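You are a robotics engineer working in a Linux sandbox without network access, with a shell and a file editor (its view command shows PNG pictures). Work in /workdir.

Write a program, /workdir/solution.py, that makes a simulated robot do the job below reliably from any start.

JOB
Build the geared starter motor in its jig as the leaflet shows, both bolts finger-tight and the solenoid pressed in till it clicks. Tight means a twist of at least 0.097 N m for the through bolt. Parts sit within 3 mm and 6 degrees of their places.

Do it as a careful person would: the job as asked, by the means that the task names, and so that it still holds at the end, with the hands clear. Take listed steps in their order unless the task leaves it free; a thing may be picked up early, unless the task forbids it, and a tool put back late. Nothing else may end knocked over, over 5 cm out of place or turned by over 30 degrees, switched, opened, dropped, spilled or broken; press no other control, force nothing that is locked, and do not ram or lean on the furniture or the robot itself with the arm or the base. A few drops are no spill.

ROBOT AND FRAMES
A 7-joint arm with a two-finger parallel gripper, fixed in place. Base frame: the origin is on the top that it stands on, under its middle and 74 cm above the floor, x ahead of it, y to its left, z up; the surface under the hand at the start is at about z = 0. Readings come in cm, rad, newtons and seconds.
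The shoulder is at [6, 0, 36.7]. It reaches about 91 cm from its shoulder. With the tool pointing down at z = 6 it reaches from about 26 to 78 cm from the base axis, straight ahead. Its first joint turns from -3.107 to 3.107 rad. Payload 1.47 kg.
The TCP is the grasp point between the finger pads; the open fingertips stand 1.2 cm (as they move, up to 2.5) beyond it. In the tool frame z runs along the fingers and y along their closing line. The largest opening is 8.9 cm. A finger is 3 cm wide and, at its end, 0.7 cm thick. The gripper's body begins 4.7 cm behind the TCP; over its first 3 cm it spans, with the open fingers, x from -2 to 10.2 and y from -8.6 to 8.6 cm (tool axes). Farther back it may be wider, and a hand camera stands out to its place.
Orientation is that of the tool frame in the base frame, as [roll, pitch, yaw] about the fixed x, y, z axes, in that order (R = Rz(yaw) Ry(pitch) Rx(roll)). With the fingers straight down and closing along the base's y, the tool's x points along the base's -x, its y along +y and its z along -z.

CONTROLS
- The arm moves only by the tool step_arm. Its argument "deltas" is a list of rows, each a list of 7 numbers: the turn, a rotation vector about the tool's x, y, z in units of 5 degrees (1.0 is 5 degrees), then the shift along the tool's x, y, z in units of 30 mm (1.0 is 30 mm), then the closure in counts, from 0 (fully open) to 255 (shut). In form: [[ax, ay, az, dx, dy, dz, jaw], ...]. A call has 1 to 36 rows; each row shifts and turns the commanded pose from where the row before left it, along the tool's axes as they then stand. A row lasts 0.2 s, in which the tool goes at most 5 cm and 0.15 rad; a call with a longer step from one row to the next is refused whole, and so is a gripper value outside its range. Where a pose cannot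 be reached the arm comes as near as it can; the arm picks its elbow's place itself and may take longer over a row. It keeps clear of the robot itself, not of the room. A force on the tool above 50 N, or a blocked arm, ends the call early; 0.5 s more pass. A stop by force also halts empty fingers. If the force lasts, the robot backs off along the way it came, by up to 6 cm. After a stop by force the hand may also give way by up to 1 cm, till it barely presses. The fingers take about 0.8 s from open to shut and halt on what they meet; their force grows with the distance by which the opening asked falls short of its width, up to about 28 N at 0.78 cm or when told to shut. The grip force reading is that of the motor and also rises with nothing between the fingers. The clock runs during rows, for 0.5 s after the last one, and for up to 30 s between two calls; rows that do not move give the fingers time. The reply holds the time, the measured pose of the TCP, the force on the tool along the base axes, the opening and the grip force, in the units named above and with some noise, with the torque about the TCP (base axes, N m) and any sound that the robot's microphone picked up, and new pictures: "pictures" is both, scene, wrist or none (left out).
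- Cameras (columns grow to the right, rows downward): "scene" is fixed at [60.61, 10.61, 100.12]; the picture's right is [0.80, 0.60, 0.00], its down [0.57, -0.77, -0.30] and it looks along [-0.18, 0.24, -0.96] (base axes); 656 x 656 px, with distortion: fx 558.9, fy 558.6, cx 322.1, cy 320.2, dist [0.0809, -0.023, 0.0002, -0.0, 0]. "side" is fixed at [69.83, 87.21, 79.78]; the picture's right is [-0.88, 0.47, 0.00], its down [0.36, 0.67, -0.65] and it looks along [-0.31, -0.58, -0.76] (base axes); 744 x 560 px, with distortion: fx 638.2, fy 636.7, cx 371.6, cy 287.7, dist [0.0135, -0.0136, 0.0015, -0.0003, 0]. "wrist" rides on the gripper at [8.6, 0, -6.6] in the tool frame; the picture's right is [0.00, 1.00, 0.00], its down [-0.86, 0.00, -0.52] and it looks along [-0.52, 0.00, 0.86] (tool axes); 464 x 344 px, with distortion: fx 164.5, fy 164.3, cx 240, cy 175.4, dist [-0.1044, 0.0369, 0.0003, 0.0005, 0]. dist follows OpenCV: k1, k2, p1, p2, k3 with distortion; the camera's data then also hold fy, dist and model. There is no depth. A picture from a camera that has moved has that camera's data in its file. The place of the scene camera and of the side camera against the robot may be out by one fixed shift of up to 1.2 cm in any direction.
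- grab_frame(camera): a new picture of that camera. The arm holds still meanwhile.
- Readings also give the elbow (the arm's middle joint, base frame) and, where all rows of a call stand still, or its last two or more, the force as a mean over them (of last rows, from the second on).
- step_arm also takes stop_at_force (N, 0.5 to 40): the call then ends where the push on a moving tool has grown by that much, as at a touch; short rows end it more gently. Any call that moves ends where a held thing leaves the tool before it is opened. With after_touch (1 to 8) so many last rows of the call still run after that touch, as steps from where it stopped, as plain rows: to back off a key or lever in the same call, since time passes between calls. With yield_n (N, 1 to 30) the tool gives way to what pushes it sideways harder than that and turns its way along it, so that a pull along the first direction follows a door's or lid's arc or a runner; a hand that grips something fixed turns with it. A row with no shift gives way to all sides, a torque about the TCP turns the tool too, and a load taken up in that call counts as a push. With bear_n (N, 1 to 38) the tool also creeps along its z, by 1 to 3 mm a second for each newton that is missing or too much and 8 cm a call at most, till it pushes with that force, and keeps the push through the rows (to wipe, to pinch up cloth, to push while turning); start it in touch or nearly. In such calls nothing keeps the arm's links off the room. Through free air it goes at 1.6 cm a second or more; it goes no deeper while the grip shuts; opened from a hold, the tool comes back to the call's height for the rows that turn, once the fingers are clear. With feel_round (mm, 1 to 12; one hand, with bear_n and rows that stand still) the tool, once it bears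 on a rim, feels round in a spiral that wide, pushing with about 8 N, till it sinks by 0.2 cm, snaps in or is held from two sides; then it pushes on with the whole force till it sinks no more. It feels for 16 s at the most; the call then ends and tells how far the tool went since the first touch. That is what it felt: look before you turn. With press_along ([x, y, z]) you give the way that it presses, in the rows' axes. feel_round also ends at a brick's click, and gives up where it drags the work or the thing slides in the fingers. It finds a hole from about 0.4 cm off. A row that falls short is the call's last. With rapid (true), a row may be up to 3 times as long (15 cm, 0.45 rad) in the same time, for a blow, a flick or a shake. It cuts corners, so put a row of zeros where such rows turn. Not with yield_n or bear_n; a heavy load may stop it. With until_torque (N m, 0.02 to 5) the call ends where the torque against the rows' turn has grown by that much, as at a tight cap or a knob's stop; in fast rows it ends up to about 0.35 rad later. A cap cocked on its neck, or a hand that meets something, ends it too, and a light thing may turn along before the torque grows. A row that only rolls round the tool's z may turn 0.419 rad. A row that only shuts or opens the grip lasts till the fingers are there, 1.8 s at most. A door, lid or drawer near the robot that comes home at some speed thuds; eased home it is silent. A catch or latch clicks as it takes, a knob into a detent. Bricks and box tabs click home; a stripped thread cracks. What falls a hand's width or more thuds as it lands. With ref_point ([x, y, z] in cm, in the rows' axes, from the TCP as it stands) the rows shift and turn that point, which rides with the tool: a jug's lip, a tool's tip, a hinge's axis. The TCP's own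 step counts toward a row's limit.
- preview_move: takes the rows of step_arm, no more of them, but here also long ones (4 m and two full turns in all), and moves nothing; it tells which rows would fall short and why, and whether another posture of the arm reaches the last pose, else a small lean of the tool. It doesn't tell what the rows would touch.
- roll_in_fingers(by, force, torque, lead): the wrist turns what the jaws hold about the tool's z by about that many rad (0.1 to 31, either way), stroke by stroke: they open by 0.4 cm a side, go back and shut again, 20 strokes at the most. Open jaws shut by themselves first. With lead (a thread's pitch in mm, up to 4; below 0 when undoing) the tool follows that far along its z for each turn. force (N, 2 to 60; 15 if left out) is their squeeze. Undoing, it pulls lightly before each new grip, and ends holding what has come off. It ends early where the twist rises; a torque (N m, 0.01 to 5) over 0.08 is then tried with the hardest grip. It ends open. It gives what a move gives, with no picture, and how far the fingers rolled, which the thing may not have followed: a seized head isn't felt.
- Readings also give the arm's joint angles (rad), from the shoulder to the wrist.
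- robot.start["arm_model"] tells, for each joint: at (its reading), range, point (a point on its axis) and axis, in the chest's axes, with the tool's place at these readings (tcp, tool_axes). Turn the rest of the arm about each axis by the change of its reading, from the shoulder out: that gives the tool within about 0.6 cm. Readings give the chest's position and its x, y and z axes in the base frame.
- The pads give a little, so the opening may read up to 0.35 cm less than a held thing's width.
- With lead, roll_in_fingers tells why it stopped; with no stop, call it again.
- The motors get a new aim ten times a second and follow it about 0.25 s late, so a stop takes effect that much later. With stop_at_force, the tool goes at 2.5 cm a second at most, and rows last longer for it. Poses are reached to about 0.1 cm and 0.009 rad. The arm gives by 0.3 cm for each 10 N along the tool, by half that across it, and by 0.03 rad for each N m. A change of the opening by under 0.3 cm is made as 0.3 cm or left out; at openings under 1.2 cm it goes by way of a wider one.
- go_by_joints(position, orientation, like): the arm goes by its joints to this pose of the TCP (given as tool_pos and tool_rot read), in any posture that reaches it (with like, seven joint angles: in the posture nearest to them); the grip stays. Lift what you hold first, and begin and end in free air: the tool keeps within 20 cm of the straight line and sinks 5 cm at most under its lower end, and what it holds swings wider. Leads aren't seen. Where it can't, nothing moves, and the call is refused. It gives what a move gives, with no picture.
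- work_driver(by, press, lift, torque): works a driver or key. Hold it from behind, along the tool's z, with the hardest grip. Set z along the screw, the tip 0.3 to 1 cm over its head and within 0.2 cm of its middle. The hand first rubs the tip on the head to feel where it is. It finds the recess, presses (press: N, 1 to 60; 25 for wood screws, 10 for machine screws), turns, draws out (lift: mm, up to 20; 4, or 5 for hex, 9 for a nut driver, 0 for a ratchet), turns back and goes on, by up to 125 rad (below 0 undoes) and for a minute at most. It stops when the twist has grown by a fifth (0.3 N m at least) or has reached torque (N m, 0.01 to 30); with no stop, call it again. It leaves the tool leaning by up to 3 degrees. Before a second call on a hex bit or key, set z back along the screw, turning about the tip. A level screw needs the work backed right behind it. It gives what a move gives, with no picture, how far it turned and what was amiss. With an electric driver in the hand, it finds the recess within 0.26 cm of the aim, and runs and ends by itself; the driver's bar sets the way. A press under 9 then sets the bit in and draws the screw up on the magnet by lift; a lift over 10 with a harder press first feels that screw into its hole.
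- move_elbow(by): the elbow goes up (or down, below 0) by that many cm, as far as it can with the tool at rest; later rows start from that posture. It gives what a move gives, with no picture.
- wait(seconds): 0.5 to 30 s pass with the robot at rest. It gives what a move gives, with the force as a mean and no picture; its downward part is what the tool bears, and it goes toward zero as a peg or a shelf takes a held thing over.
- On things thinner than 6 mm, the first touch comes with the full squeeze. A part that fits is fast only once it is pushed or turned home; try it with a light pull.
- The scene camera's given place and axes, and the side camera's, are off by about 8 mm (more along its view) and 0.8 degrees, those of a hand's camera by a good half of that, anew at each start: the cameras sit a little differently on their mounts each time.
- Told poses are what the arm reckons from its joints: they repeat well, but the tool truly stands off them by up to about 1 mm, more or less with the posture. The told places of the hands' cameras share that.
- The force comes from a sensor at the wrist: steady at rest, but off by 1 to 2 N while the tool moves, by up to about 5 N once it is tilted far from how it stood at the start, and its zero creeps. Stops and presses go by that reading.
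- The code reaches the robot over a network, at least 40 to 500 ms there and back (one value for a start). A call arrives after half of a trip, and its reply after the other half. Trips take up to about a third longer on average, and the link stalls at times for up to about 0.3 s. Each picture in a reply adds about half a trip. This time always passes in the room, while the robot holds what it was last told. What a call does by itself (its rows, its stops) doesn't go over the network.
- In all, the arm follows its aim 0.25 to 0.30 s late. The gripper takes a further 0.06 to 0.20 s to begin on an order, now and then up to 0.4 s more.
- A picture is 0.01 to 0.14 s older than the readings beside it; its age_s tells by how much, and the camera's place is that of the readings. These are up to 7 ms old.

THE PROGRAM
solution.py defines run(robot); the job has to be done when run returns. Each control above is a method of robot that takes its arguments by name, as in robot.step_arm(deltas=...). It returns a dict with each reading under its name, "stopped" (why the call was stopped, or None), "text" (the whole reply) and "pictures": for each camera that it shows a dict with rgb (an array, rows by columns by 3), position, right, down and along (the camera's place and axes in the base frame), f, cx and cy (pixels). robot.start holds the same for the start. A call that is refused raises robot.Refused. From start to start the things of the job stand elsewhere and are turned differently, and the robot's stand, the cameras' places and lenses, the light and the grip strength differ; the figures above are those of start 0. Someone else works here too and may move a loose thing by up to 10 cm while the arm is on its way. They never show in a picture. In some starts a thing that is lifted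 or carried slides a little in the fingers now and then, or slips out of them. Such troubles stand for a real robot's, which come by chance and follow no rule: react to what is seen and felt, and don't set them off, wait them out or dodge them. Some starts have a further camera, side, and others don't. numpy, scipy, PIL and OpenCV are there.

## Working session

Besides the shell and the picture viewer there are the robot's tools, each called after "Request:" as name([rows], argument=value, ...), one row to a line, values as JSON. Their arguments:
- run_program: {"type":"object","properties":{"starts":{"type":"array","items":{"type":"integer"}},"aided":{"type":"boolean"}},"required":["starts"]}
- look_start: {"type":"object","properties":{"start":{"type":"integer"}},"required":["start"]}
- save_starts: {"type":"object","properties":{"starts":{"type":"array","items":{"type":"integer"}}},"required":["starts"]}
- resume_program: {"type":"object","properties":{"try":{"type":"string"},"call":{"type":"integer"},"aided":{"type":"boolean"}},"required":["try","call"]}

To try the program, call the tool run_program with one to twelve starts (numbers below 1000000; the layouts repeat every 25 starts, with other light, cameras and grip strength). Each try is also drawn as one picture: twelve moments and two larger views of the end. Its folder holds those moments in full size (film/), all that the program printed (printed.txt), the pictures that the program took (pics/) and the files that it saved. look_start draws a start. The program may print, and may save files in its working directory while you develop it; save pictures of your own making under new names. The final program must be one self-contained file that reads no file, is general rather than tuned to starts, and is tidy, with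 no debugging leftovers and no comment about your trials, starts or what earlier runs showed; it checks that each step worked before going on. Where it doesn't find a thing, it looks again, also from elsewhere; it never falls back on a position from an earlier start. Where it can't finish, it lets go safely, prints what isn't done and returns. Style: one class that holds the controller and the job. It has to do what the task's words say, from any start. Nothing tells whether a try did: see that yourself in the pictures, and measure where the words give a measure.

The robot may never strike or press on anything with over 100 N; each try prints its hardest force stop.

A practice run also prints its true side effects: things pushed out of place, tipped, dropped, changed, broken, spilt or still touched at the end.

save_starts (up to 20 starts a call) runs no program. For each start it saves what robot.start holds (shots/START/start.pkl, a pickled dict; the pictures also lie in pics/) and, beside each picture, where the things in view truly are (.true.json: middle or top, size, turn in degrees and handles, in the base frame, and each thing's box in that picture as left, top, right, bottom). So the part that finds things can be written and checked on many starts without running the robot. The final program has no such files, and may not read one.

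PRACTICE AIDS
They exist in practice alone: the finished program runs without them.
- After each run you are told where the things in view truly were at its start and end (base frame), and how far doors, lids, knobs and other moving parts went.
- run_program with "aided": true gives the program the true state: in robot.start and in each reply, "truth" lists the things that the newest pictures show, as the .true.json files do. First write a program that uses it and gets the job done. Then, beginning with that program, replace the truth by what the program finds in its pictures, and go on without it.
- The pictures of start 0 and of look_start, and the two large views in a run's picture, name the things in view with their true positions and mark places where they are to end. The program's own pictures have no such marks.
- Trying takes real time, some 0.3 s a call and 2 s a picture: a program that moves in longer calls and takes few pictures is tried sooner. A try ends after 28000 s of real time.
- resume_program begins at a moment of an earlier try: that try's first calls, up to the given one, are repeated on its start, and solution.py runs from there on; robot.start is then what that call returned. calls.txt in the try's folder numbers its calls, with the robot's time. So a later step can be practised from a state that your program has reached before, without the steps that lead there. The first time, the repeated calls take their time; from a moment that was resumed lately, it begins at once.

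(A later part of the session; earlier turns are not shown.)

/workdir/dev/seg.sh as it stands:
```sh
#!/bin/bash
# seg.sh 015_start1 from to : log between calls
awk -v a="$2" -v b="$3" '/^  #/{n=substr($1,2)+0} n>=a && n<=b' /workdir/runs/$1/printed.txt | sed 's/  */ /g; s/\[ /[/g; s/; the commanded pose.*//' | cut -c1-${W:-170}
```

```bash
cd /workdir && W=200 dev/seg.sh 024_start34 342 460 | cut -c1-200 | head -90; cat dev/show.py
```

```text
 #342 t928.1 step delt=1 pict=wrist p [25.0, 38.17, 22.32] F [0.5, 0.9, -0.5] Tz 0.02 w 8.88 0.1 e 66
!! INSPECT 342 True [4. -0. 12.] (array([3.9, 0. , 12.3]), 4)
== pick through bolt 2 after call 342
 grasp 342 u lean 0 w 1.2 in True 0
 #343 t945.9 step delt=10 p [29.13, 60.44, 17.04] F [0.3, 1.0, -0.5] Tz 0.02 w 2.88 0.0 e 54
 #344 t946.7 step delt=1 pict=wrist p [29.09, 60.45, 17.01] F [0.4, 0.9, -0.6] Tz 0.02 w 2.88 0.1 e 54
 fit through bolt 0.64 [29.24 60.5 0. 0. 0. 90.95] d [-0.03 0.01 0. ] truth [29.2, 60.5, 6.3] foot 0.0 yaw 90.0 tilt 0
 grasp 344 u lean 0 w 1.2 in True 0
 #345 t947.9 step delt=1 p [29.18, 60.49, 17.01] F [0.2, 1.1, -0.3] Tz 0.02 w 2.88 0.0 e 54
 #346 t949.7 step delt=6 stop=5 p [29.2, 60.46, 14.22] F [0.3, 1.0, -0.2] Tz 0.01 w 2.88 0.1 e 53
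 #347 t950.5 step delt=1 pict=wrist p [29.2, 60.46, 14.24] F [0.5, 0.9, -0.2] Tz 0.01 w 2.88 0.1 e 53
 fit through bolt 0.63 [29.23 60.51 -0.01 0. 0. 91.03] d [-0. 0.01 -0.01] truth [29.2, 60.5, 6.3] foot 0.0 yaw 90.0 tilt 0
 #348 t952.1 step delt=2 p [29.2, 60.46, 14.24] F [0.4, 0.9, -0.4] Tz 0.02 w 1.2 27.6 e 53
 #349 t952.9 step delt=1 pict=wrist p [29.2, 60.46, 14.24] F [0.5, 1.0, -0.4] Tz 0.02 w 1.2 27.5 e 53
 fit through bolt 0.71 [29.21 60.49 -0.01 0.09 0.01 91.12] d [0.01 0.04 -0. ] truth [29.2, 60.5, 6.3] foot 0.0 yaw 90.0 tilt 0
 #350 t954.7 step delt=6 p [29.22, 60.43, 20.19] F [0.1, 1.0, -0.8] Tz 0.02 w 1.2 28.3 e 55
== place through bolt 2 after call 350
 #351 t959.2 step delt=18 p [24.93, 30.05, 32.91] F [0.5, 1.3, -0.9] Tz 0.01 w 1.2 27.2 e 66
 #352 t960.0 step delt=1 pict=wrist p [24.94, 30.04, 32.9] F [0.6, 1.0, -1.1] Tz 0.02 w 1.2 28.0 e 66
 in hand [0.02 0.04 -14.25 0.1 -0.07 120. ]
 fit jig 0.96 [25.03 34.03 0.06 0. 0. 90.02] d [-0.01 -0.01 0.05] 
 fit end cover 0.91 [25.06 34.09 14.56 0.25 -0.13 -91.03] d [0.03 0.05 -0. ] truth [25.0, 34.1, 16.1] foot 14.5 yaw -91.0 tilt 0
 SEEN end cover [0.05 -0.03 14.5 -0.13 -0.25 178.95] 0.91
 #353 t961.2 step delt=2 p [24.97, 30.07, 31.57] F [0.2, 0.7, -1.0] Tz 0.02 w 1.2 27.7 e 66
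 #354 t969.0 step delt=36 stop=8 p [24.91, 31.03, 22.05] F [1.4, 0.9, -0.5] Tz -0.01 w 1.2 27.8 e 66
 #355 t971.0 step delt=7 stop=8 p [25.02, 30.69, 20.1] F [1.0, 0.9, -0.3] Tz -0.01 w 1.2 28.0 e 66
!! TILTED 355
 #356 t972.2 step delt=2 p [25.01, 30.7, 20.09] F [1.0, 0.9, 0.0] Tz -0.02 w 2.0 0.2 e 66
 #357 t973.6 step delt=4 p [24.96, 30.69, 23.3] F [1.0, 1.3, -0.3] Tz -0.01 w 2.0 0.1 e 66
 #358 t974.4 step delt=1 pict=wrist p [24.97, 30.7, 23.31] F [1.1, 1.0, -0.4] Tz -0.01 w 2.0 0.1 e 66
 fit jig 0.95 [25.04 34.01 0.05 0. 0. 90.08] d [0.01 -0.02 -0.01] 
 fit through bolt 0.25 [25.06 30.01 6.05 -0.01 -0.37 -113.36] d [0.02 0. 0. ] truth [25.2, 29.4, 11.4] foot 5.1 yaw -173.0 tilt 7
 SEEN through bolt 2 [-4. -0.02 6. -0.37 0.01 156.56] 0.25
!! TROUBLE in place 358 : the through bolt 2 does not sit in its place
Trying again, as the through bolt 2 does not sit in its place.
== recover after call 358
 #359 t975.5 step delt=2 p [24.94, 30.71, 24.28] F [1.2, 0.8, -0.3] Tz -0.02 w 2.0 0.0 e 66
== search through bolt 2 after call 359
 #360 t980.5 step delt=18 p [24.91, 29.39, 22.25] F [0.5, 0.7, -0.5] Tz 0.01 w 8.88 0.0 e 66
 #361 t981.3 step delt=1 pict=wrist p [24.91, 29.38, 22.24] F [0.7, 0.4, -0.4] Tz 0.02 w 8.88 0.1 e 66
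 #362 t986.4 step delt=19 p [24.93, 29.37, 22.2] F [0.8, 1.2, -0.9] Tz 0.01 w 8.88 0.0 e 66
 #363 t987.1 step delt=1 pict=wrist p [24.94, 29.37, 22.2] F [0.5, 1.0, -0.7] Tz 0.01 w 8.88 0.0 e 66
 #364 t992.3 step delt=19 p [24.94, 29.42, 22.19] F [0.6, 0.9, -0.8] Tz 0.02 w 8.88 0.1 e 66
 #365 t993.1 step delt=1 pict=wrist p [24.93, 29.42, 22.19] F [0.7, 0.8, -0.8] Tz 0.02 w 8.88 0.0 e 66
!! INSPECT 365 True [-5. 0. 12.] (array([-4.6, -0.2, 11.4]), 7)
== screw through bolt 2 after call 365
 #366 t1010.1 step delt=15 p [25.0, 30.01, 22.76] F [0.3, 0.9, -0.9] Tz 0.02 w 2.48 0.0 e 66
 #367 t1010.9 step delt=1 pict=wrist p [25.0, 30.02, 22.76] F [0.2, 1.0, -0.9] Tz 0.02 w 2.48 0.0 e 66
 fit jig 0.91 [25.03 34.04 0.03 0. 0. 90.05] d [-0.01 0.03 -0.02] 
 fit through bolt 0.76 [25.03 29.96 5.39 -1.24 0.1 141.43] d [0. -0.07 -0.25] truth [25.2, 29.4, 11.4] foot 5.1 yaw -173.0 tilt 7
 SEEN through bolt 2 [-4.07 -0. 5.35 0.1 1.24 51.38] 0.76
 #368 t1013.8 step delt=9 p [25.0, 30.04, 21.98] F [0.4, 1.1, -0.5] Tz 0.02 w 2.48 0.0 e 66
 #369 t1015.4 step delt=5 stop=6 p [24.95, 30.02, 19.92] F [0.4, 0.9, -0.7] Tz 0.03 w 2.48 0.1 e 66
 #370 t1034.0 roll by=17.0 forc=15 torq=0.16 lead=1.0 p [25.16, 29.94, 20.2] F [0.1, 1.4, 0.2] Tz 0.03 w 0.0 22.6 e 66 fingers rolled: 2.356 strokes: 2 stopped: the grip shut on nothing
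 #371 t1035.4 step delt=4 p [25.16, 29.98, 23.2] F [0.1, 1.3, -0.7] Tz 0.02 w 2.4 0.0 e 66
== screw through bolt 1 after call 371
 #372 t1039.8 step delt=16 p [24.98, 38.02, 22.78] F [0.3, 0.8, -0.5] Tz 0.02 w 2.4 0.1 e 66
 #373 t1040.6 step delt=1 pict=wrist p [24.99, 38.0, 22.79] F [0.5, 0.8, -0.6] Tz 0.03 w 2.4 0.0 e 66
 fit jig 0.90 [25.01 34.08 0.09 0. 0. 90.04] d [-0.02 0.04 0.05] 
 fit through bolt 0.74 [25.02 38.07 5.64 -0.06 -0.13 140.63] d [0.01 -0.01 -0.05] truth [25.0, 38.0, 11.9] foot 5.6 yaw 127.0 tilt 0
 SEEN through bolt 1 [3.99 -0.01 5.55 -0.13 0.06 50.6 ] 0.74
 #374 t1042.3 step delt=4 p [25.02, 38.04, 21.98] F [0.6, 0.8, -0.7] Tz 0.03 w 2.4 0.1 e 66
 #375 t1043.7 step delt=4 stop=6 p [25.03, 38.08, 19.97] F [0.4, 0.9, -0.5] Tz 0.02 w 2.4 0.0 e 66
 #376 t1104.2 roll by=17.0 forc=15 torq=0.16 lead=1.0 p [24.96, 38.01, 19.71] F [0.3, 0.7, -1.0] Tz 0.03 w 2.08 0.0 e 66 fingers rolled: 17.0 strokes: 7
 #377 t1165.3 roll by=17.0 forc=15 torq=0.16 lead=1.0 p [24.98, 38.06, 19.31] F [0.7, 0.6, -0.5] Tz 0.03 w 1.89 0.0 e 66 fingers rolled: 17.0 strokes: 7
 #378 t1198.0 roll by=6.2 forc=15 torq=0.16 lead=1.0 p [24.96, 38.01, 19.23] F [0.4, 0.6, -1.0] Tz 0.03 w 1.89 0.0 e 65 fingers rolled: 4.067 strokes: 4 stopped: the twist at the wrist rose to the tor
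 #379 t1199.4 step delt=4 p [25.02, 38.03, 22.21] F [0.6, 0.9, -0.9] Tz 0.03 w 2.4 0.1 e 66
== screw through bolt 2 after call 379
 #380 t1202.8 step delt=12 p [24.99, 30.06, 22.76] F [0.3, 0.5, -0.8] Tz 0.04 w 2.4 0.1 e 66
 #381 t1203.7 step delt=1 pict=wrist p [25.0, 30.1, 22.78] F [0.3, 0.8, -0.7] Tz 0.04 w 2.4 0.0 e 66
 fit jig 0.90 [25.05 34.02 0.07 0. 0. 90.01] d [0.03 -0.06 -0.01] 
 fit through bolt 0.40 [25.06 30. 5.85 -0.43 -0.47 147.04] d [0.01 -0.01 0.01] truth [25.6, 29.5, 11.5] foot 5.2 yaw 61.0 tilt 7
 SEEN through bolt 2 [-4.01 -0.01 5.78 -0.47 0.43 57.03] 0.4
 #382 t1206.8 step delt=10 p [25.01, 30.05, 22.0] F [0.4, 0.8, -0.6] Tz 0.04 w 2.4 0.1 e 66
 #383 t1208.4 step delt=5 stop=6 p [25.01, 30.01, 19.97] F [0.3, 0.7, -0.8] Tz 0.04 w 2.4 0.0 e 66
 #384 t1210.8 roll by=17.0 forc=15 torq=0.16 lead=1.0 p [25.09, 30.04, 20.29] F [0.0, 0.4, 0.0] Tz 0.04 w 0.0 22.8 e 66 fingers rolled: 0.0 strokes: 0 stopped: the jaws are shut, and hold nothing
 #385 t1212.2 step delt=4 p [25.08, 30.06, 23.3] F [0.2, 0.9, -0.6] Tz 0.04 w 2.4 0.1 e 66
== screw through bolt 2 after call 385
 #386 t1215.2 step delt=10 p [25.07, 29.98, 22.66] F [0.2, 0.6, -0.7] Tz 0.04 w 2.4 0.0 e 66
 #387 t1216.0 step delt=1 pict=wrist p [25.07, 29.99, 22.65] F [0.0, 0.8, -0.7] Tz 0.04 w 2.4 0.1 e 66
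 fit jig 0.89 [25.04 34.02 0.05 0. 0. 90.01] d [-0.01 -0. -0.02] 
 fit through bolt 0.85 [25. 29.96 5.34 -1.05 0.92 140.4 ] d [-0.04 -0.06 -0.27] truth [25.5, 29.5, 11.5] foot 5.2 yaw 72.0 tilt 7
 SEEN through bolt 2 [-4.06 0.04 5.28 0.92 1.05 50.39] 0.85
 #388 t1218.8 step delt=9 p [24.96, 30.03, 21.97] F [0.4, 0.9, -0.5] Tz 0.05 w 2.4 0.0 e 66
 #389 t1220.5 step delt=5 stop=6 p [25.06, 29.99, 19.96] F [0.3, 0.8, -0.5] Tz 0.04 w 2.4 0.1 e 66
 #390 t1271.1 roll by=17.0 forc=15 torq=0.16 lead=1.0 p [24.99, 29.96, 20.34] F [-0.5, -0.3, 1.1] Tz 0.06 w 0.0 21.8 e 66 fingers rolled: 12.025 strokes: 5 stopped: the grip shut on nothing
 #391 t1272.5 step delt=4 p [24.95, 29.87, 23.31] F [0.3, 0.7, -0.5] Tz 0.05 w 2.4 0.0 e 66
== screw through bolt 2 after call 391
 #392 t1276.5 step delt=14 p [25.09, 30.02, 22.61] F [0.3, 0.9, -0.2] Tz 0.05 w 2.4 0.0 e 66
 #393 t1277.3 step delt=1 pict=wrist p [25.09, 30.02, 22.62] F [0.2, 0.9, -0.3] Tz 0.06 w 2.4 0.1 e 66
# show.py RUN call [call ...]  (env Z zoom, C cols, O=0 no overlay, CROP=x0,y0,x1,y1) -> dev/a.png
import os
from t_scene import *
exec(open('/workdir/src/2_job.py').read())
def load(run):
    return pickle.load(open(min(glob.glob(f'/workdir/runs/{run}*/dbg.pkl'),key=len),'rb'))
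def getview(d,n):
    p=d['pics'][n];im=cv2.imdecode(p['png'],1).astype(np.float32);s=p['state']
    hand=[Thing(Model(hand_prisms(s['opening']),None,None),s['tool'])] if p['wrist'] else []
    return View(p['pose'],p['focal'],p['centre'],p['dist'],im,colour_maps(im),hand)
MOD={p.name.rstrip(' 123'):p.model for p in PARTS.values()};MOD['jig']=JIG
if __name__=='__main__':
    ims=[];Z=float(os.environ.get('Z',1.3))
    for a in sys.argv[1:]:
        if a.startswith('0') or a.startswith('r'): run=a.lstrip('r');d=load(run);continue
        n=int(a);v=getview(d,n)
        th=[Thing(MOD[m],p) for k,m,p,s in d['fits'] if k==n and m in MOD and s>.25] if os.environ.get('O','1')=='1' else []
        im=draw(v,th,Z)
        if 'CROP' in os.environ:
            x0,y0,x1,y1=[int(float(x)*Z) for x in os.environ['CROP'].split(',')];im=np.ascontiguousarray(im[y0:y1,x0:x1])
        ims.append(lab(im,f'{run}#{n}'))
    h=max(i.shape[0] for i in ims);w=max(i.shape[1] for i in ims)
    ims=[cv2.copyMakeBorder(i,0,h-i.shape[0],0,w-i.shape[1],cv2.BORDER_CONSTANT) for i in ims]
    grid(ims,int(os.environ.get('C',2)),'/workdir/dev/a.png')
```

```bash
cd /workdir/dev && export OMP_NUM_THREADS=1 OPENBLAS_NUM_THREADS=1 && Z=2.0 C=3 O=0 CROP=110,60,370,330 python show.py 024_start37 286 288 290 024_start34 361 363 365 2>&1 | tail -3; cd ..; grep -n "^def \|^class " src/1_vision.py
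```

```text
22:def wrap(angle, period=2 * np.pi):
26:def shift(x=0.0, y=0.0, z=0.0):
32:def turn(x=0.0, y=0.0, z=0.0):
38:def turn_about(point, vector):
42:def inverse(pose):
46:def apply(pose, points):
50:def unit(vectors):
54:def heading(angles):
58:def swing(a, b):
64:def spin_of(pose):
68:def between(a, b, share):
72:def yaw_of(pose):
76:def tilt_of(pose):
80:def apart(a, b):
98:def prism(circles, low, high, colour, holes=(), wall=None):
112:def disc(radius, low, high, colour, bore=0.0, chamfer=0.0, at=(0, 0), wall=None):
117:def box(x0, x1, y0, y1, low, high, colour, holes=()):
121:def hull_angles(circles):
129:def outline(circles, height):
151:def model(*prisms):
161:def height_of(shape):
165:def middle_of(thing):
223:def fingertip(opening):
228:def hand_prisms(opening):
240:def hand_model(opening):
254:def clearance(points, things, limit=3.0):
266:def points_of(things, stride=1):
270:def room_round(movers, things, limit):
277:def cast(things, origin, rays, grow=0.0):
314:def colour_maps(image):
334:def make_view(picture, mount=np.eye(4), hand=()):
345:def project(view, points):
358:def in_picture(view, pixels, margin=3):
363:def sample(image, pixels, method=cv2.INTER_LINEAR):
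368:def colour_scores(view, shape, poses, radius, others):
412:def colour_search(view, shape, poses, radius, others=(), count=1):
426:def colour_locate(views, shape, poses, radius, others):
444:def angle_step(shape):
449:def stances(shape, middle, tilts, spins=(0.0,)):
459:def traces(view, shape, centres, known, supports, earlier=None):
481:def share_in_view(view, thing, others):
488:def visible_edges(view, thing, others):
529:def edge_strength(difference, polarity):
534:def edge_scan(view, thing, others, moves):
545:def match_edges(view, thing, others, span):
566:def misfit(view, match, move, bloom):
572:def robust_solve(residuals, x, sigmas, scale):
587:def fit_pose(views, thing, others, sigmas, spans=(3, 2, 1.5, 1.5), frame=None):
612:def scan_level(view, thing, others, radius):
619:def scan_yaw(view, thing, others, period):
633:def find_any_way_up(views, shape, period, point, guesses, others):
680:def calibrate(views, jig, others):
```

View /workdir/dev/a.png

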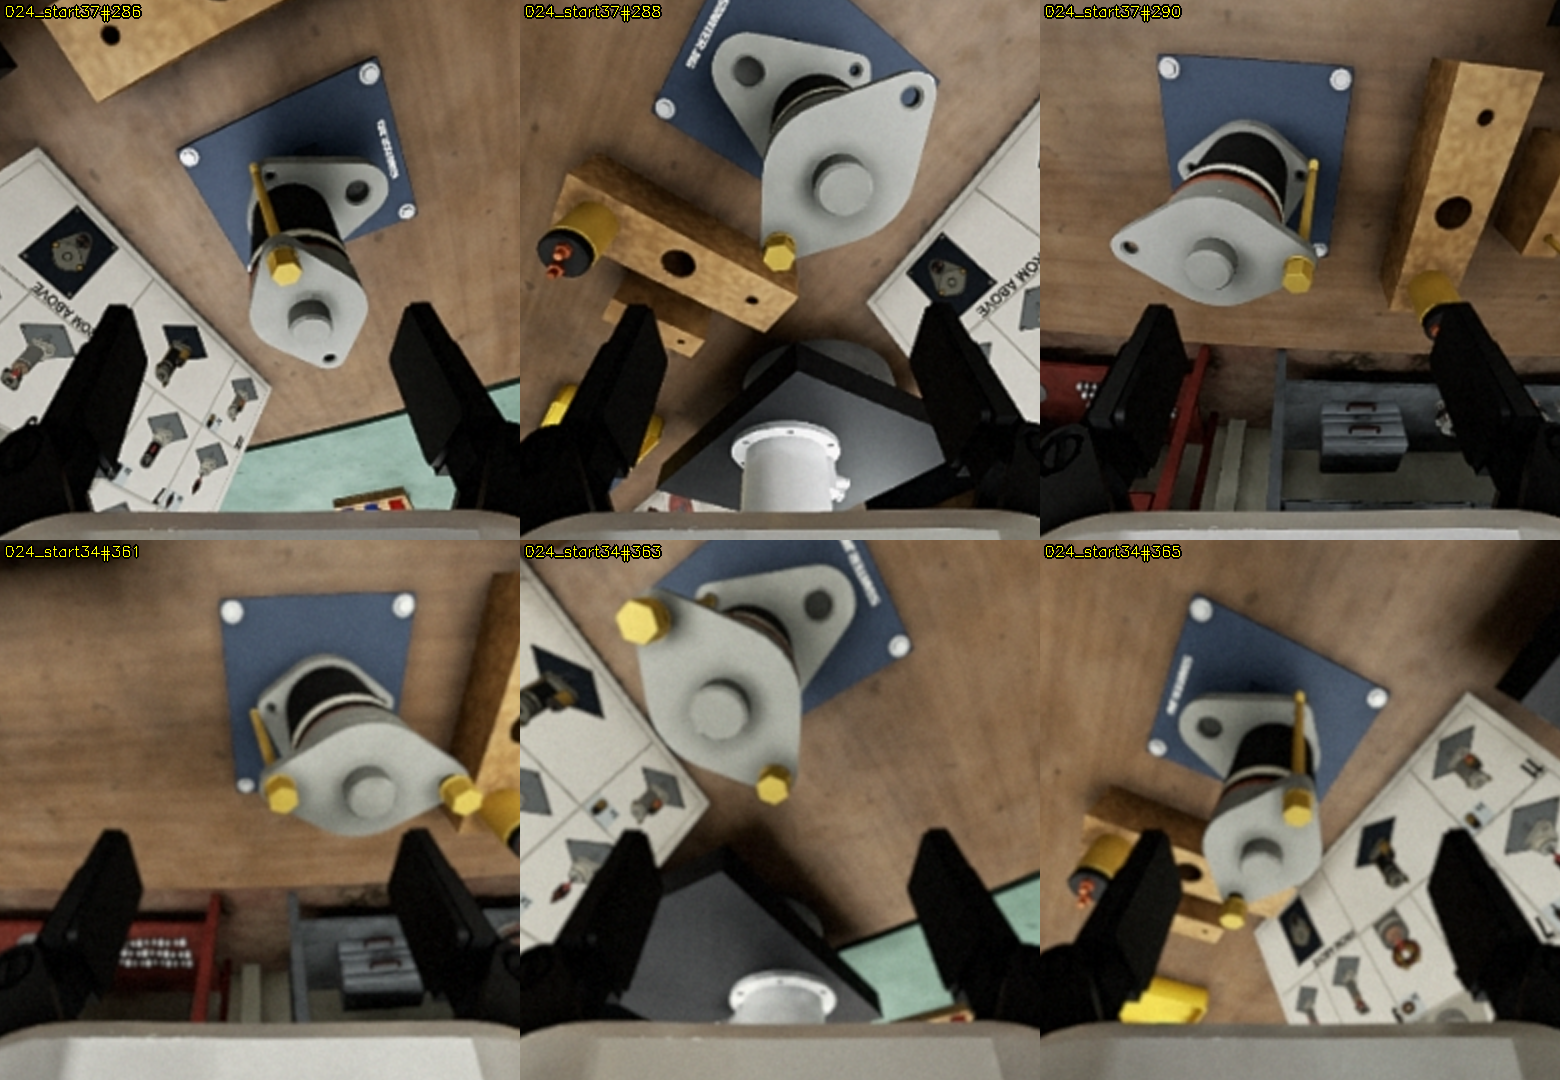

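```bash
cd /workdir && sed -n 84,345p src/1_vision.py
```

```text
# ----------------------------------------------------------------------------- models

LIGHT, GREY, STEEL, DARK, BLACK, BRASS, OCHRE, GOLD, COPPER, RUST, BLUE, WOOD = range(12)
BRIGHTNESS = np.array([200, 105, 105, 42, 15, 200, 105, 120, 115, 65, 85, 110])
WALL_COLOUR = {LIGHT: GREY, GREY: GREY, STEEL: DARK, DARK: BLACK, BLACK: BLACK, BRASS: OCHRE,
               OCHRE: OCHRE, GOLD: GOLD, COPPER: RUST, BLUE: DARK}
FACETS = heading(np.arange(24) * np.pi / 12)

Prism = namedtuple('Prism', 'circles low high top wall holes planes reach centre radius')
Model = namedtuple('Model', 'prisms points tangents')
Thing = namedtuple('Thing', 'model pose')


def prism(circles, low, high, colour, holes=(), wall=None):
    """The convex hull of circles (x, y, r), counterclockwise, between two heights.

    Holes are (x, y, r, depth of the chamfer)."""
    circles = np.array(circles, float)
    sides = np.vstack([FACETS, heading(hull_angles(circles))])
    reach = (sides[:, :2] @ circles[:, :2].T + circles[:, 2]).max(1)
    middle = circles[:, :2].mean(0)
    across = (np.linalg.norm(circles[:, :2] - middle, axis=1) + circles[:, 2]).max()
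    return Prism(circles, low, high, colour, WALL_COLOUR[colour] if wall is None else wall,
                 holes, np.vstack([UP, -UP, sides]), np.r_[high, -low, reach],
                 np.r_[middle, (low + high) / 2], np.hypot(across, (high - low) / 2))


def disc(radius, low, high, colour, bore=0.0, chamfer=0.0, at=(0, 0), wall=None):
    holes = [(*at, bore, chamfer)] if bore else ()
    return prism([(*at, radius)], low, high, colour, holes, wall)


def box(x0, x1, y0, y1, low, high, colour, holes=()):
    return prism([(x0, y0, 0), (x1, y0, 0), (x1, y1, 0), (x0, y1, 0)], low, high, colour, holes)


def hull_angles(circles):
    """Directions of the outward normals of the straight sides of a hull of circles."""
    if len(circles) == 1:
        return np.zeros(0)
    step = np.roll(circles, -1, 0) - circles
    return np.arctan2(step[:, 1], step[:, 0]) - np.arccos(-step[:, 2] / np.hypot(*step[:, :2].T))


def outline(circles, height):
    """Rows of (point, tangent) round a hull of circles."""
    def fractions(length):
        count = int(np.ceil(min(length / 0.12, 8 * np.sqrt(length))))
        return (np.arange(count) + 0.5) / max(count, 1)

    def row(circle, angle):
        x, y, r = circle
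        c, s = np.cos(angle), np.sin(angle)
        return x + r * c, y + r * s, height, -s, c, 0

    circles = np.asarray(circles, float)
    if len(circles) == 1:
        return [row(circles[0], 2 * np.pi * f) for f in fractions(2 * np.pi * circles[0, 2])]
    rows, angles = [], hull_angles(circles)
    for i, (a, b) in enumerate(zip(circles, np.roll(circles, -1, 0))):
        arc = (angles[i] - angles[i - 1]) % (2 * np.pi)
        rows += [row(a, angles[i - 1] + arc * f) for f in fractions(arc * a[2] / 2)]
        rows += [row(a + (b - a) * f, angles[i]) for f in fractions(np.hypot(*(b - a)[:2]) / 2)]
    return rows


def model(*prisms):
    rows = []
    for p in prisms:
        rows += outline(p.circles, p.high) + outline(p.circles, p.low)
        for x, y, r, chamfer in p.holes:
            rows += outline([(x, y, r)], p.high - chamfer) + outline([(x, y, r)], p.low + chamfer)
    rows = np.array(rows)
    return Model(prisms, rows[:, :3], rows[:, 3:])


def height_of(shape):
    return shape.points[:, 2].max()


def middle_of(thing):
    return apply(thing.pose, height_of(thing.model) / 2 * UP)


PINS = 1.35 * heading(np.radians([90, 210, 330]))
BOLT_SPAN = 4.0
SOCKET_Y = -5.6
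DECK = 6.0

JIG = model(
    prism([(BOLT_SPAN, 0, 1.0), (0, 0, 3.5), (-BOLT_SPAN, 0, 1.0), (0, SOCKET_Y, 2.3)],
          4.4, DECK, LIGHT,
          [(0, 0, 1.485, 0.23), (0, SOCKET_Y, 0.94, 0.24),
           (BOLT_SPAN, 0, 0.335, 0.25), (-BOLT_SPAN, 0, 0.335, 0.25)]),
    box(-7.82, 7.82, -11.0, 7.45, 0, 0.6, BLUE),
    *[disc(0.8, 0.6, 0.85, LIGHT, at=(x, y), wall=LIGHT)
      for x in (-6.8, 6.8) for y in (-9.97, 6.42)])
SHAFT = model(
    disc(0.5, 0, 1.0, LIGHT), disc(1.2, 1.0, 2.4, GREY), disc(1.44, 2.4, 5.2, STEEL),
    disc(2.18, 5.2, 5.97, STEEL),
    *[disc(0.24, 5.97, 6.95, LIGHT, at=pin[:2], wall=DARK) for pin in PINS])
PLANET = model(disc(0.82, 0, 1.0, BRASS, 0.27, 0.02))
RING = model(disc(2.7, 0, 2.35, LIGHT, 2.22))
SHIELD = model(disc(2.2, 0, 0.16, LIGHT, 0.53, 0.06), disc(2.7, 0.16, 0.4, LIGHT, 0.53),
               disc(1.16, 0.4, 1.4, LIGHT, 0.53, 0.2))
ARMATURE = model(
    disc(0.47, 0, 2.4, LIGHT), disc(1.6, 2.4, 2.9, COPPER), disc(2.0, 2.9, 6.3, GREY),
    disc(1.7, 6.3, 6.8, COPPER), disc(1.1, 6.8, 8.5, COPPER), disc(0.4, 8.5, 9.72, LIGHT))
CASING = model(
    disc(3.1, 0, 6.78, DARK, 2.75), disc(3.1, 6.78, 7.41, LIGHT, 2.75, wall=LIGHT),
    disc(3.1, 7.41, 8.2, DARK, 2.75), disc(2.76, 4.0, 7.62, DARK, 2.09))
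BRUSH_PLATE = model(
    disc(3.08, 0, 0.3, COPPER, 1.16),
    box(1.4, 2.4, -0.6, 0.6, 0.3, 1.3, BRASS), box(-2.4, -1.4, -0.6, 0.6, 0.3, 1.3, BRASS),
    box(-0.6, 0.6, 1.4, 2.4, 0.3, 1.3, BRASS), box(-0.6, 0.6, -2.4, -1.4, 0.3, 1.3, BRASS))
COVER = model(
    disc(3.1, 0, 1.5, LIGHT, 2.75),
    prism([(BOLT_SPAN, 0, 0.9), (0, 0, 3.1), (-BOLT_SPAN, 0, 0.9), (0, 0, 3.1)], 1.5, 2.1, LIGHT,
          [(BOLT_SPAN, 0, 0.35, 0.13), (-BOLT_SPAN, 0, 0.35, 0.13), (0, 0, 0.44, 0.06)]),
    disc(1.17, 2.1, 3.2, LIGHT))
BOLT = model(
    disc(0.3, 0, 11.45, GOLD), disc(0.75, 11.45, 11.6, BRASS),
    prism(0.68 * heading(np.arange(6) * np.pi / 3), 11.6, 12.6, BRASS))
BOLT_HEAD = model(*BOLT.prisms[1:])
SOLENOID = model(
    disc(0.9, 0, 1.5, GREY), disc(2.0, 1.5, 5.45, BRASS), disc(1.9, 5.45, 6.4, DARK),
    *[disc(r, low, high, COPPER, at=(x, 0))
      for x in (-1, 1) for r, low, high in ((0.5, 6.4, 6.85), (0.28, 6.85, 7.58))])

# The racks and the deck's props are given in the jig's frame, the robot's stand in the base frame.
RACKS = model(box(13.9, 20.1, -13.6, 8.6, 0, 5.6, OCHRE), box(24.9, 28.1, -6.1, 4.1, 0, 5.6, OCHRE),
              disc(2.4, 0.6, 4.2, GREY, 1.7), box(-3.0, 3.0, -4.3, -2.0, 0.6, 4.2, BLUE))
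STAND = model(box(-13.5, 14.3, -13.5, 21.5, 5.0, 10.2, DARK), disc(12.0, 0, 5.0, DARK),
              disc(6.0, 10.2, 30.0, LIGHT, at=(6, 0)))
LEAFLET = model(box(-21, 21, 0.3, 29.7, -0.1, 0, LIGHT))
LEAFLET_SLOPE = np.radians(63)


def fingertip(opening):
    """How far the fingertips stand beyond the TCP; the fingers swing on 5.5 cm links."""
    return np.sqrt(5.5 ** 2 - (opening / 2 - 0.89) ** 2) - 3.0


def hand_prisms(opening):
    """The fingers, knuckles and palm in the tool frame."""
    tip, half = fingertip(opening), opening / 2
    prisms = [box(-2, 2, -5, 5, -7.7, -4.7, LIGHT)]
    for inner, outer, low, high in ((0, 0.75, 3.7, 0), (0.2, 2.2, 5.0, 3.7), (0.2, 4.1, 8.5, 5.0)):
        for side in (-1, 1):
            y0, y1 = sorted((side * (half + inner), side * (half + outer)))
            prisms.append(box(-1.55, 1.55, y0, y1, tip - low, tip - high, BLACK))
    return prisms


@lru_cache(64)
def hand_model(opening):
    """The hand with its camera and the wrist, and points on their outside, in the tool frame."""
    prisms = hand_prisms(opening) + [
        box(-3.8, 3.8, -5.2, 5.2, -15, -7.7, LIGHT), disc(4.8, -29, -15, LIGHT),
        box(3.8, 11.0, -2.2, 2.2, -12, -5.6, BLACK), box(-6.3, -2, -2.3, 2.3, -13, -7.7, BLACK)]
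    points = []
    for p in prisms:
        stride, rise = (1, 0.7) if p.high > 0 else (3, 2.5)
        for height in np.linspace(p.low, p.high, 2 + int((p.high - p.low) / rise)):
            points += [row[:3] for row in outline(p.circles, height)[::stride]]
            points += [(x, y, height) for x, y, _ in p.circles]
    return Model(prisms, np.array(points), None)


def clearance(points, things, limit=3.0):
    """The least distance from the points to the things, up to a limit; negative inside."""
    least = limit
    for shape, pose in things:
        local = apply(inverse(pose), points)
        for p in shape.prisms:
            near = local[np.linalg.norm(local - p.centre, axis=1) < p.radius + limit]
            if len(near):
                least = min(least, (near @ p.planes.T - p.reach).max(1).min())
    return least


def points_of(things, stride=1):
    return np.vstack([apply(pose, shape.points[::stride]) for shape, pose in things])


def room_round(movers, things, limit):
    """The least gap between what moves and the things or the bench, up to a limit."""
    points = points_of(movers)
    return min(clearance(points, things, limit), clearance(points_of(things, 3), movers, limit),
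               max(10 * points[:, 2].min(), -1.0))


def cast(things, origin, rays, grow=0.0):
    """Distance and colour of what each unit ray meets first; inf and WOOD for none."""
    depth, colour = np.full(len(rays), np.inf), np.full(len(rays), WOOD)
    for shape, pose in things:
        eye, local = apply(inverse(pose), origin), rays @ pose[:3, :3]
        for p in shape.prisms:
            towards = p.centre - eye
            index = np.flatnonzero(towards @ towards - (local @ towards) ** 2
                                   < (p.radius + 2 * abs(grow)) ** 2)
            if not len(index):
                continue
            d = local[index]
            rate = d @ p.planes.T + 1e-12
            t = (p.reach + grow - p.planes @ eye) / rate
            entries = np.where(rate < 0, t, -np.inf)
            enter, leave = entries.max(1), np.where(rate > 0, t, np.inf).min(1)
            lit = (p.planes @ pose[2, :3])[entries.argmax(1)] > 0.6
            for x, y, r, _ in p.holes:
                offset = eye[:2] - (x, y)
                inside = np.linalg.norm(offset + enter[:, None] * d[:, :2], axis=1) < r - grow
                a, b = (d[:, :2] ** 2).sum(1) + 1e-12, d[:, :2] @ offset
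                root = np.sqrt(np.maximum(b * b - a * (offset @ offset - (r - grow) ** 2), 0))
                enter = np.where(inside, (root - b) / a, enter)
                lit &= ~inside
            hit = (enter < leave) & (enter > 0) & (enter < depth[index])
            depth[index[hit]] = enter[hit]
            colour[index[hit]] = np.where(lit[hit], p.top, p.wall)
    return depth, colour


# ----------------------------------------------------------------------------- vision

View = namedtuple('View', 'pose focal centre dist image maps hand')
Match = namedtuple('Match', 'points found normals polarity expected')
Fit = namedtuple('Fit', 'pose score')


def colour_maps(image):
    """For each model colour, how well each pixel agrees with it (0 to 1)."""
    def ramp(value, zero, one):
        return np.clip((value - zero) / (one - zero), 0, 1)

    red, green, blue = cv2.split(cv2.GaussianBlur(image, (0, 0), 0.6))
    a, b = np.log((red + 10) / (green + 10)), np.log((blue + 10) / (green + 10))
    warmth, yellow = a - b, -a - b
    neutral = ramp(warmth, 0.30, 0.20) * ramp(warmth, -0.24, -0.14)
    black = ramp(np.maximum(red, blue), 70, 45)
    brass = ramp(yellow, 0.13, 0.26)
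    copper = ramp(a, 0.33, 0.43) * ramp(yellow, 0.25, 0.1)
    maps = {LIGHT: neutral * ramp(green, 100, 145), GREY: neutral * ramp(green, 25, 55),
            STEEL: neutral * ramp(green, 35, 55) * ramp(green, 180, 150),
            DARK: np.maximum(black, neutral * ramp(green, 130, 90)), BLACK: black,
            BRASS: brass * ramp(green, 90, 130), OCHRE: brass, GOLD: ramp(yellow, 0.16, 0.48),
            COPPER: copper, RUST: copper, BLUE: ramp(warmth, -0.06, -0.16)}
    return [maps[colour].astype(np.float32) for colour in range(WOOD)]


def make_view(picture, mount=np.eye(4), hand=()):
    """A picture with its camera's pose, corrected by the error of the mount."""
    pose = shift(*picture['position'])
    axes = np.array([picture['right'], picture['down'], picture['along']]).T
    pose[:3, :3] = Rotation.from_matrix(axes).as_matrix()
    image = np.asarray(picture['rgb'], np.float32)
    return View(pose @ mount, np.array([picture['f'], picture.get('fy', picture['f'])]),
                np.array([picture['cx'], picture['cy']]), picture.get('dist', np.zeros(5)),
                image, colour_maps(image), list(hand))


def project(view, points):
```

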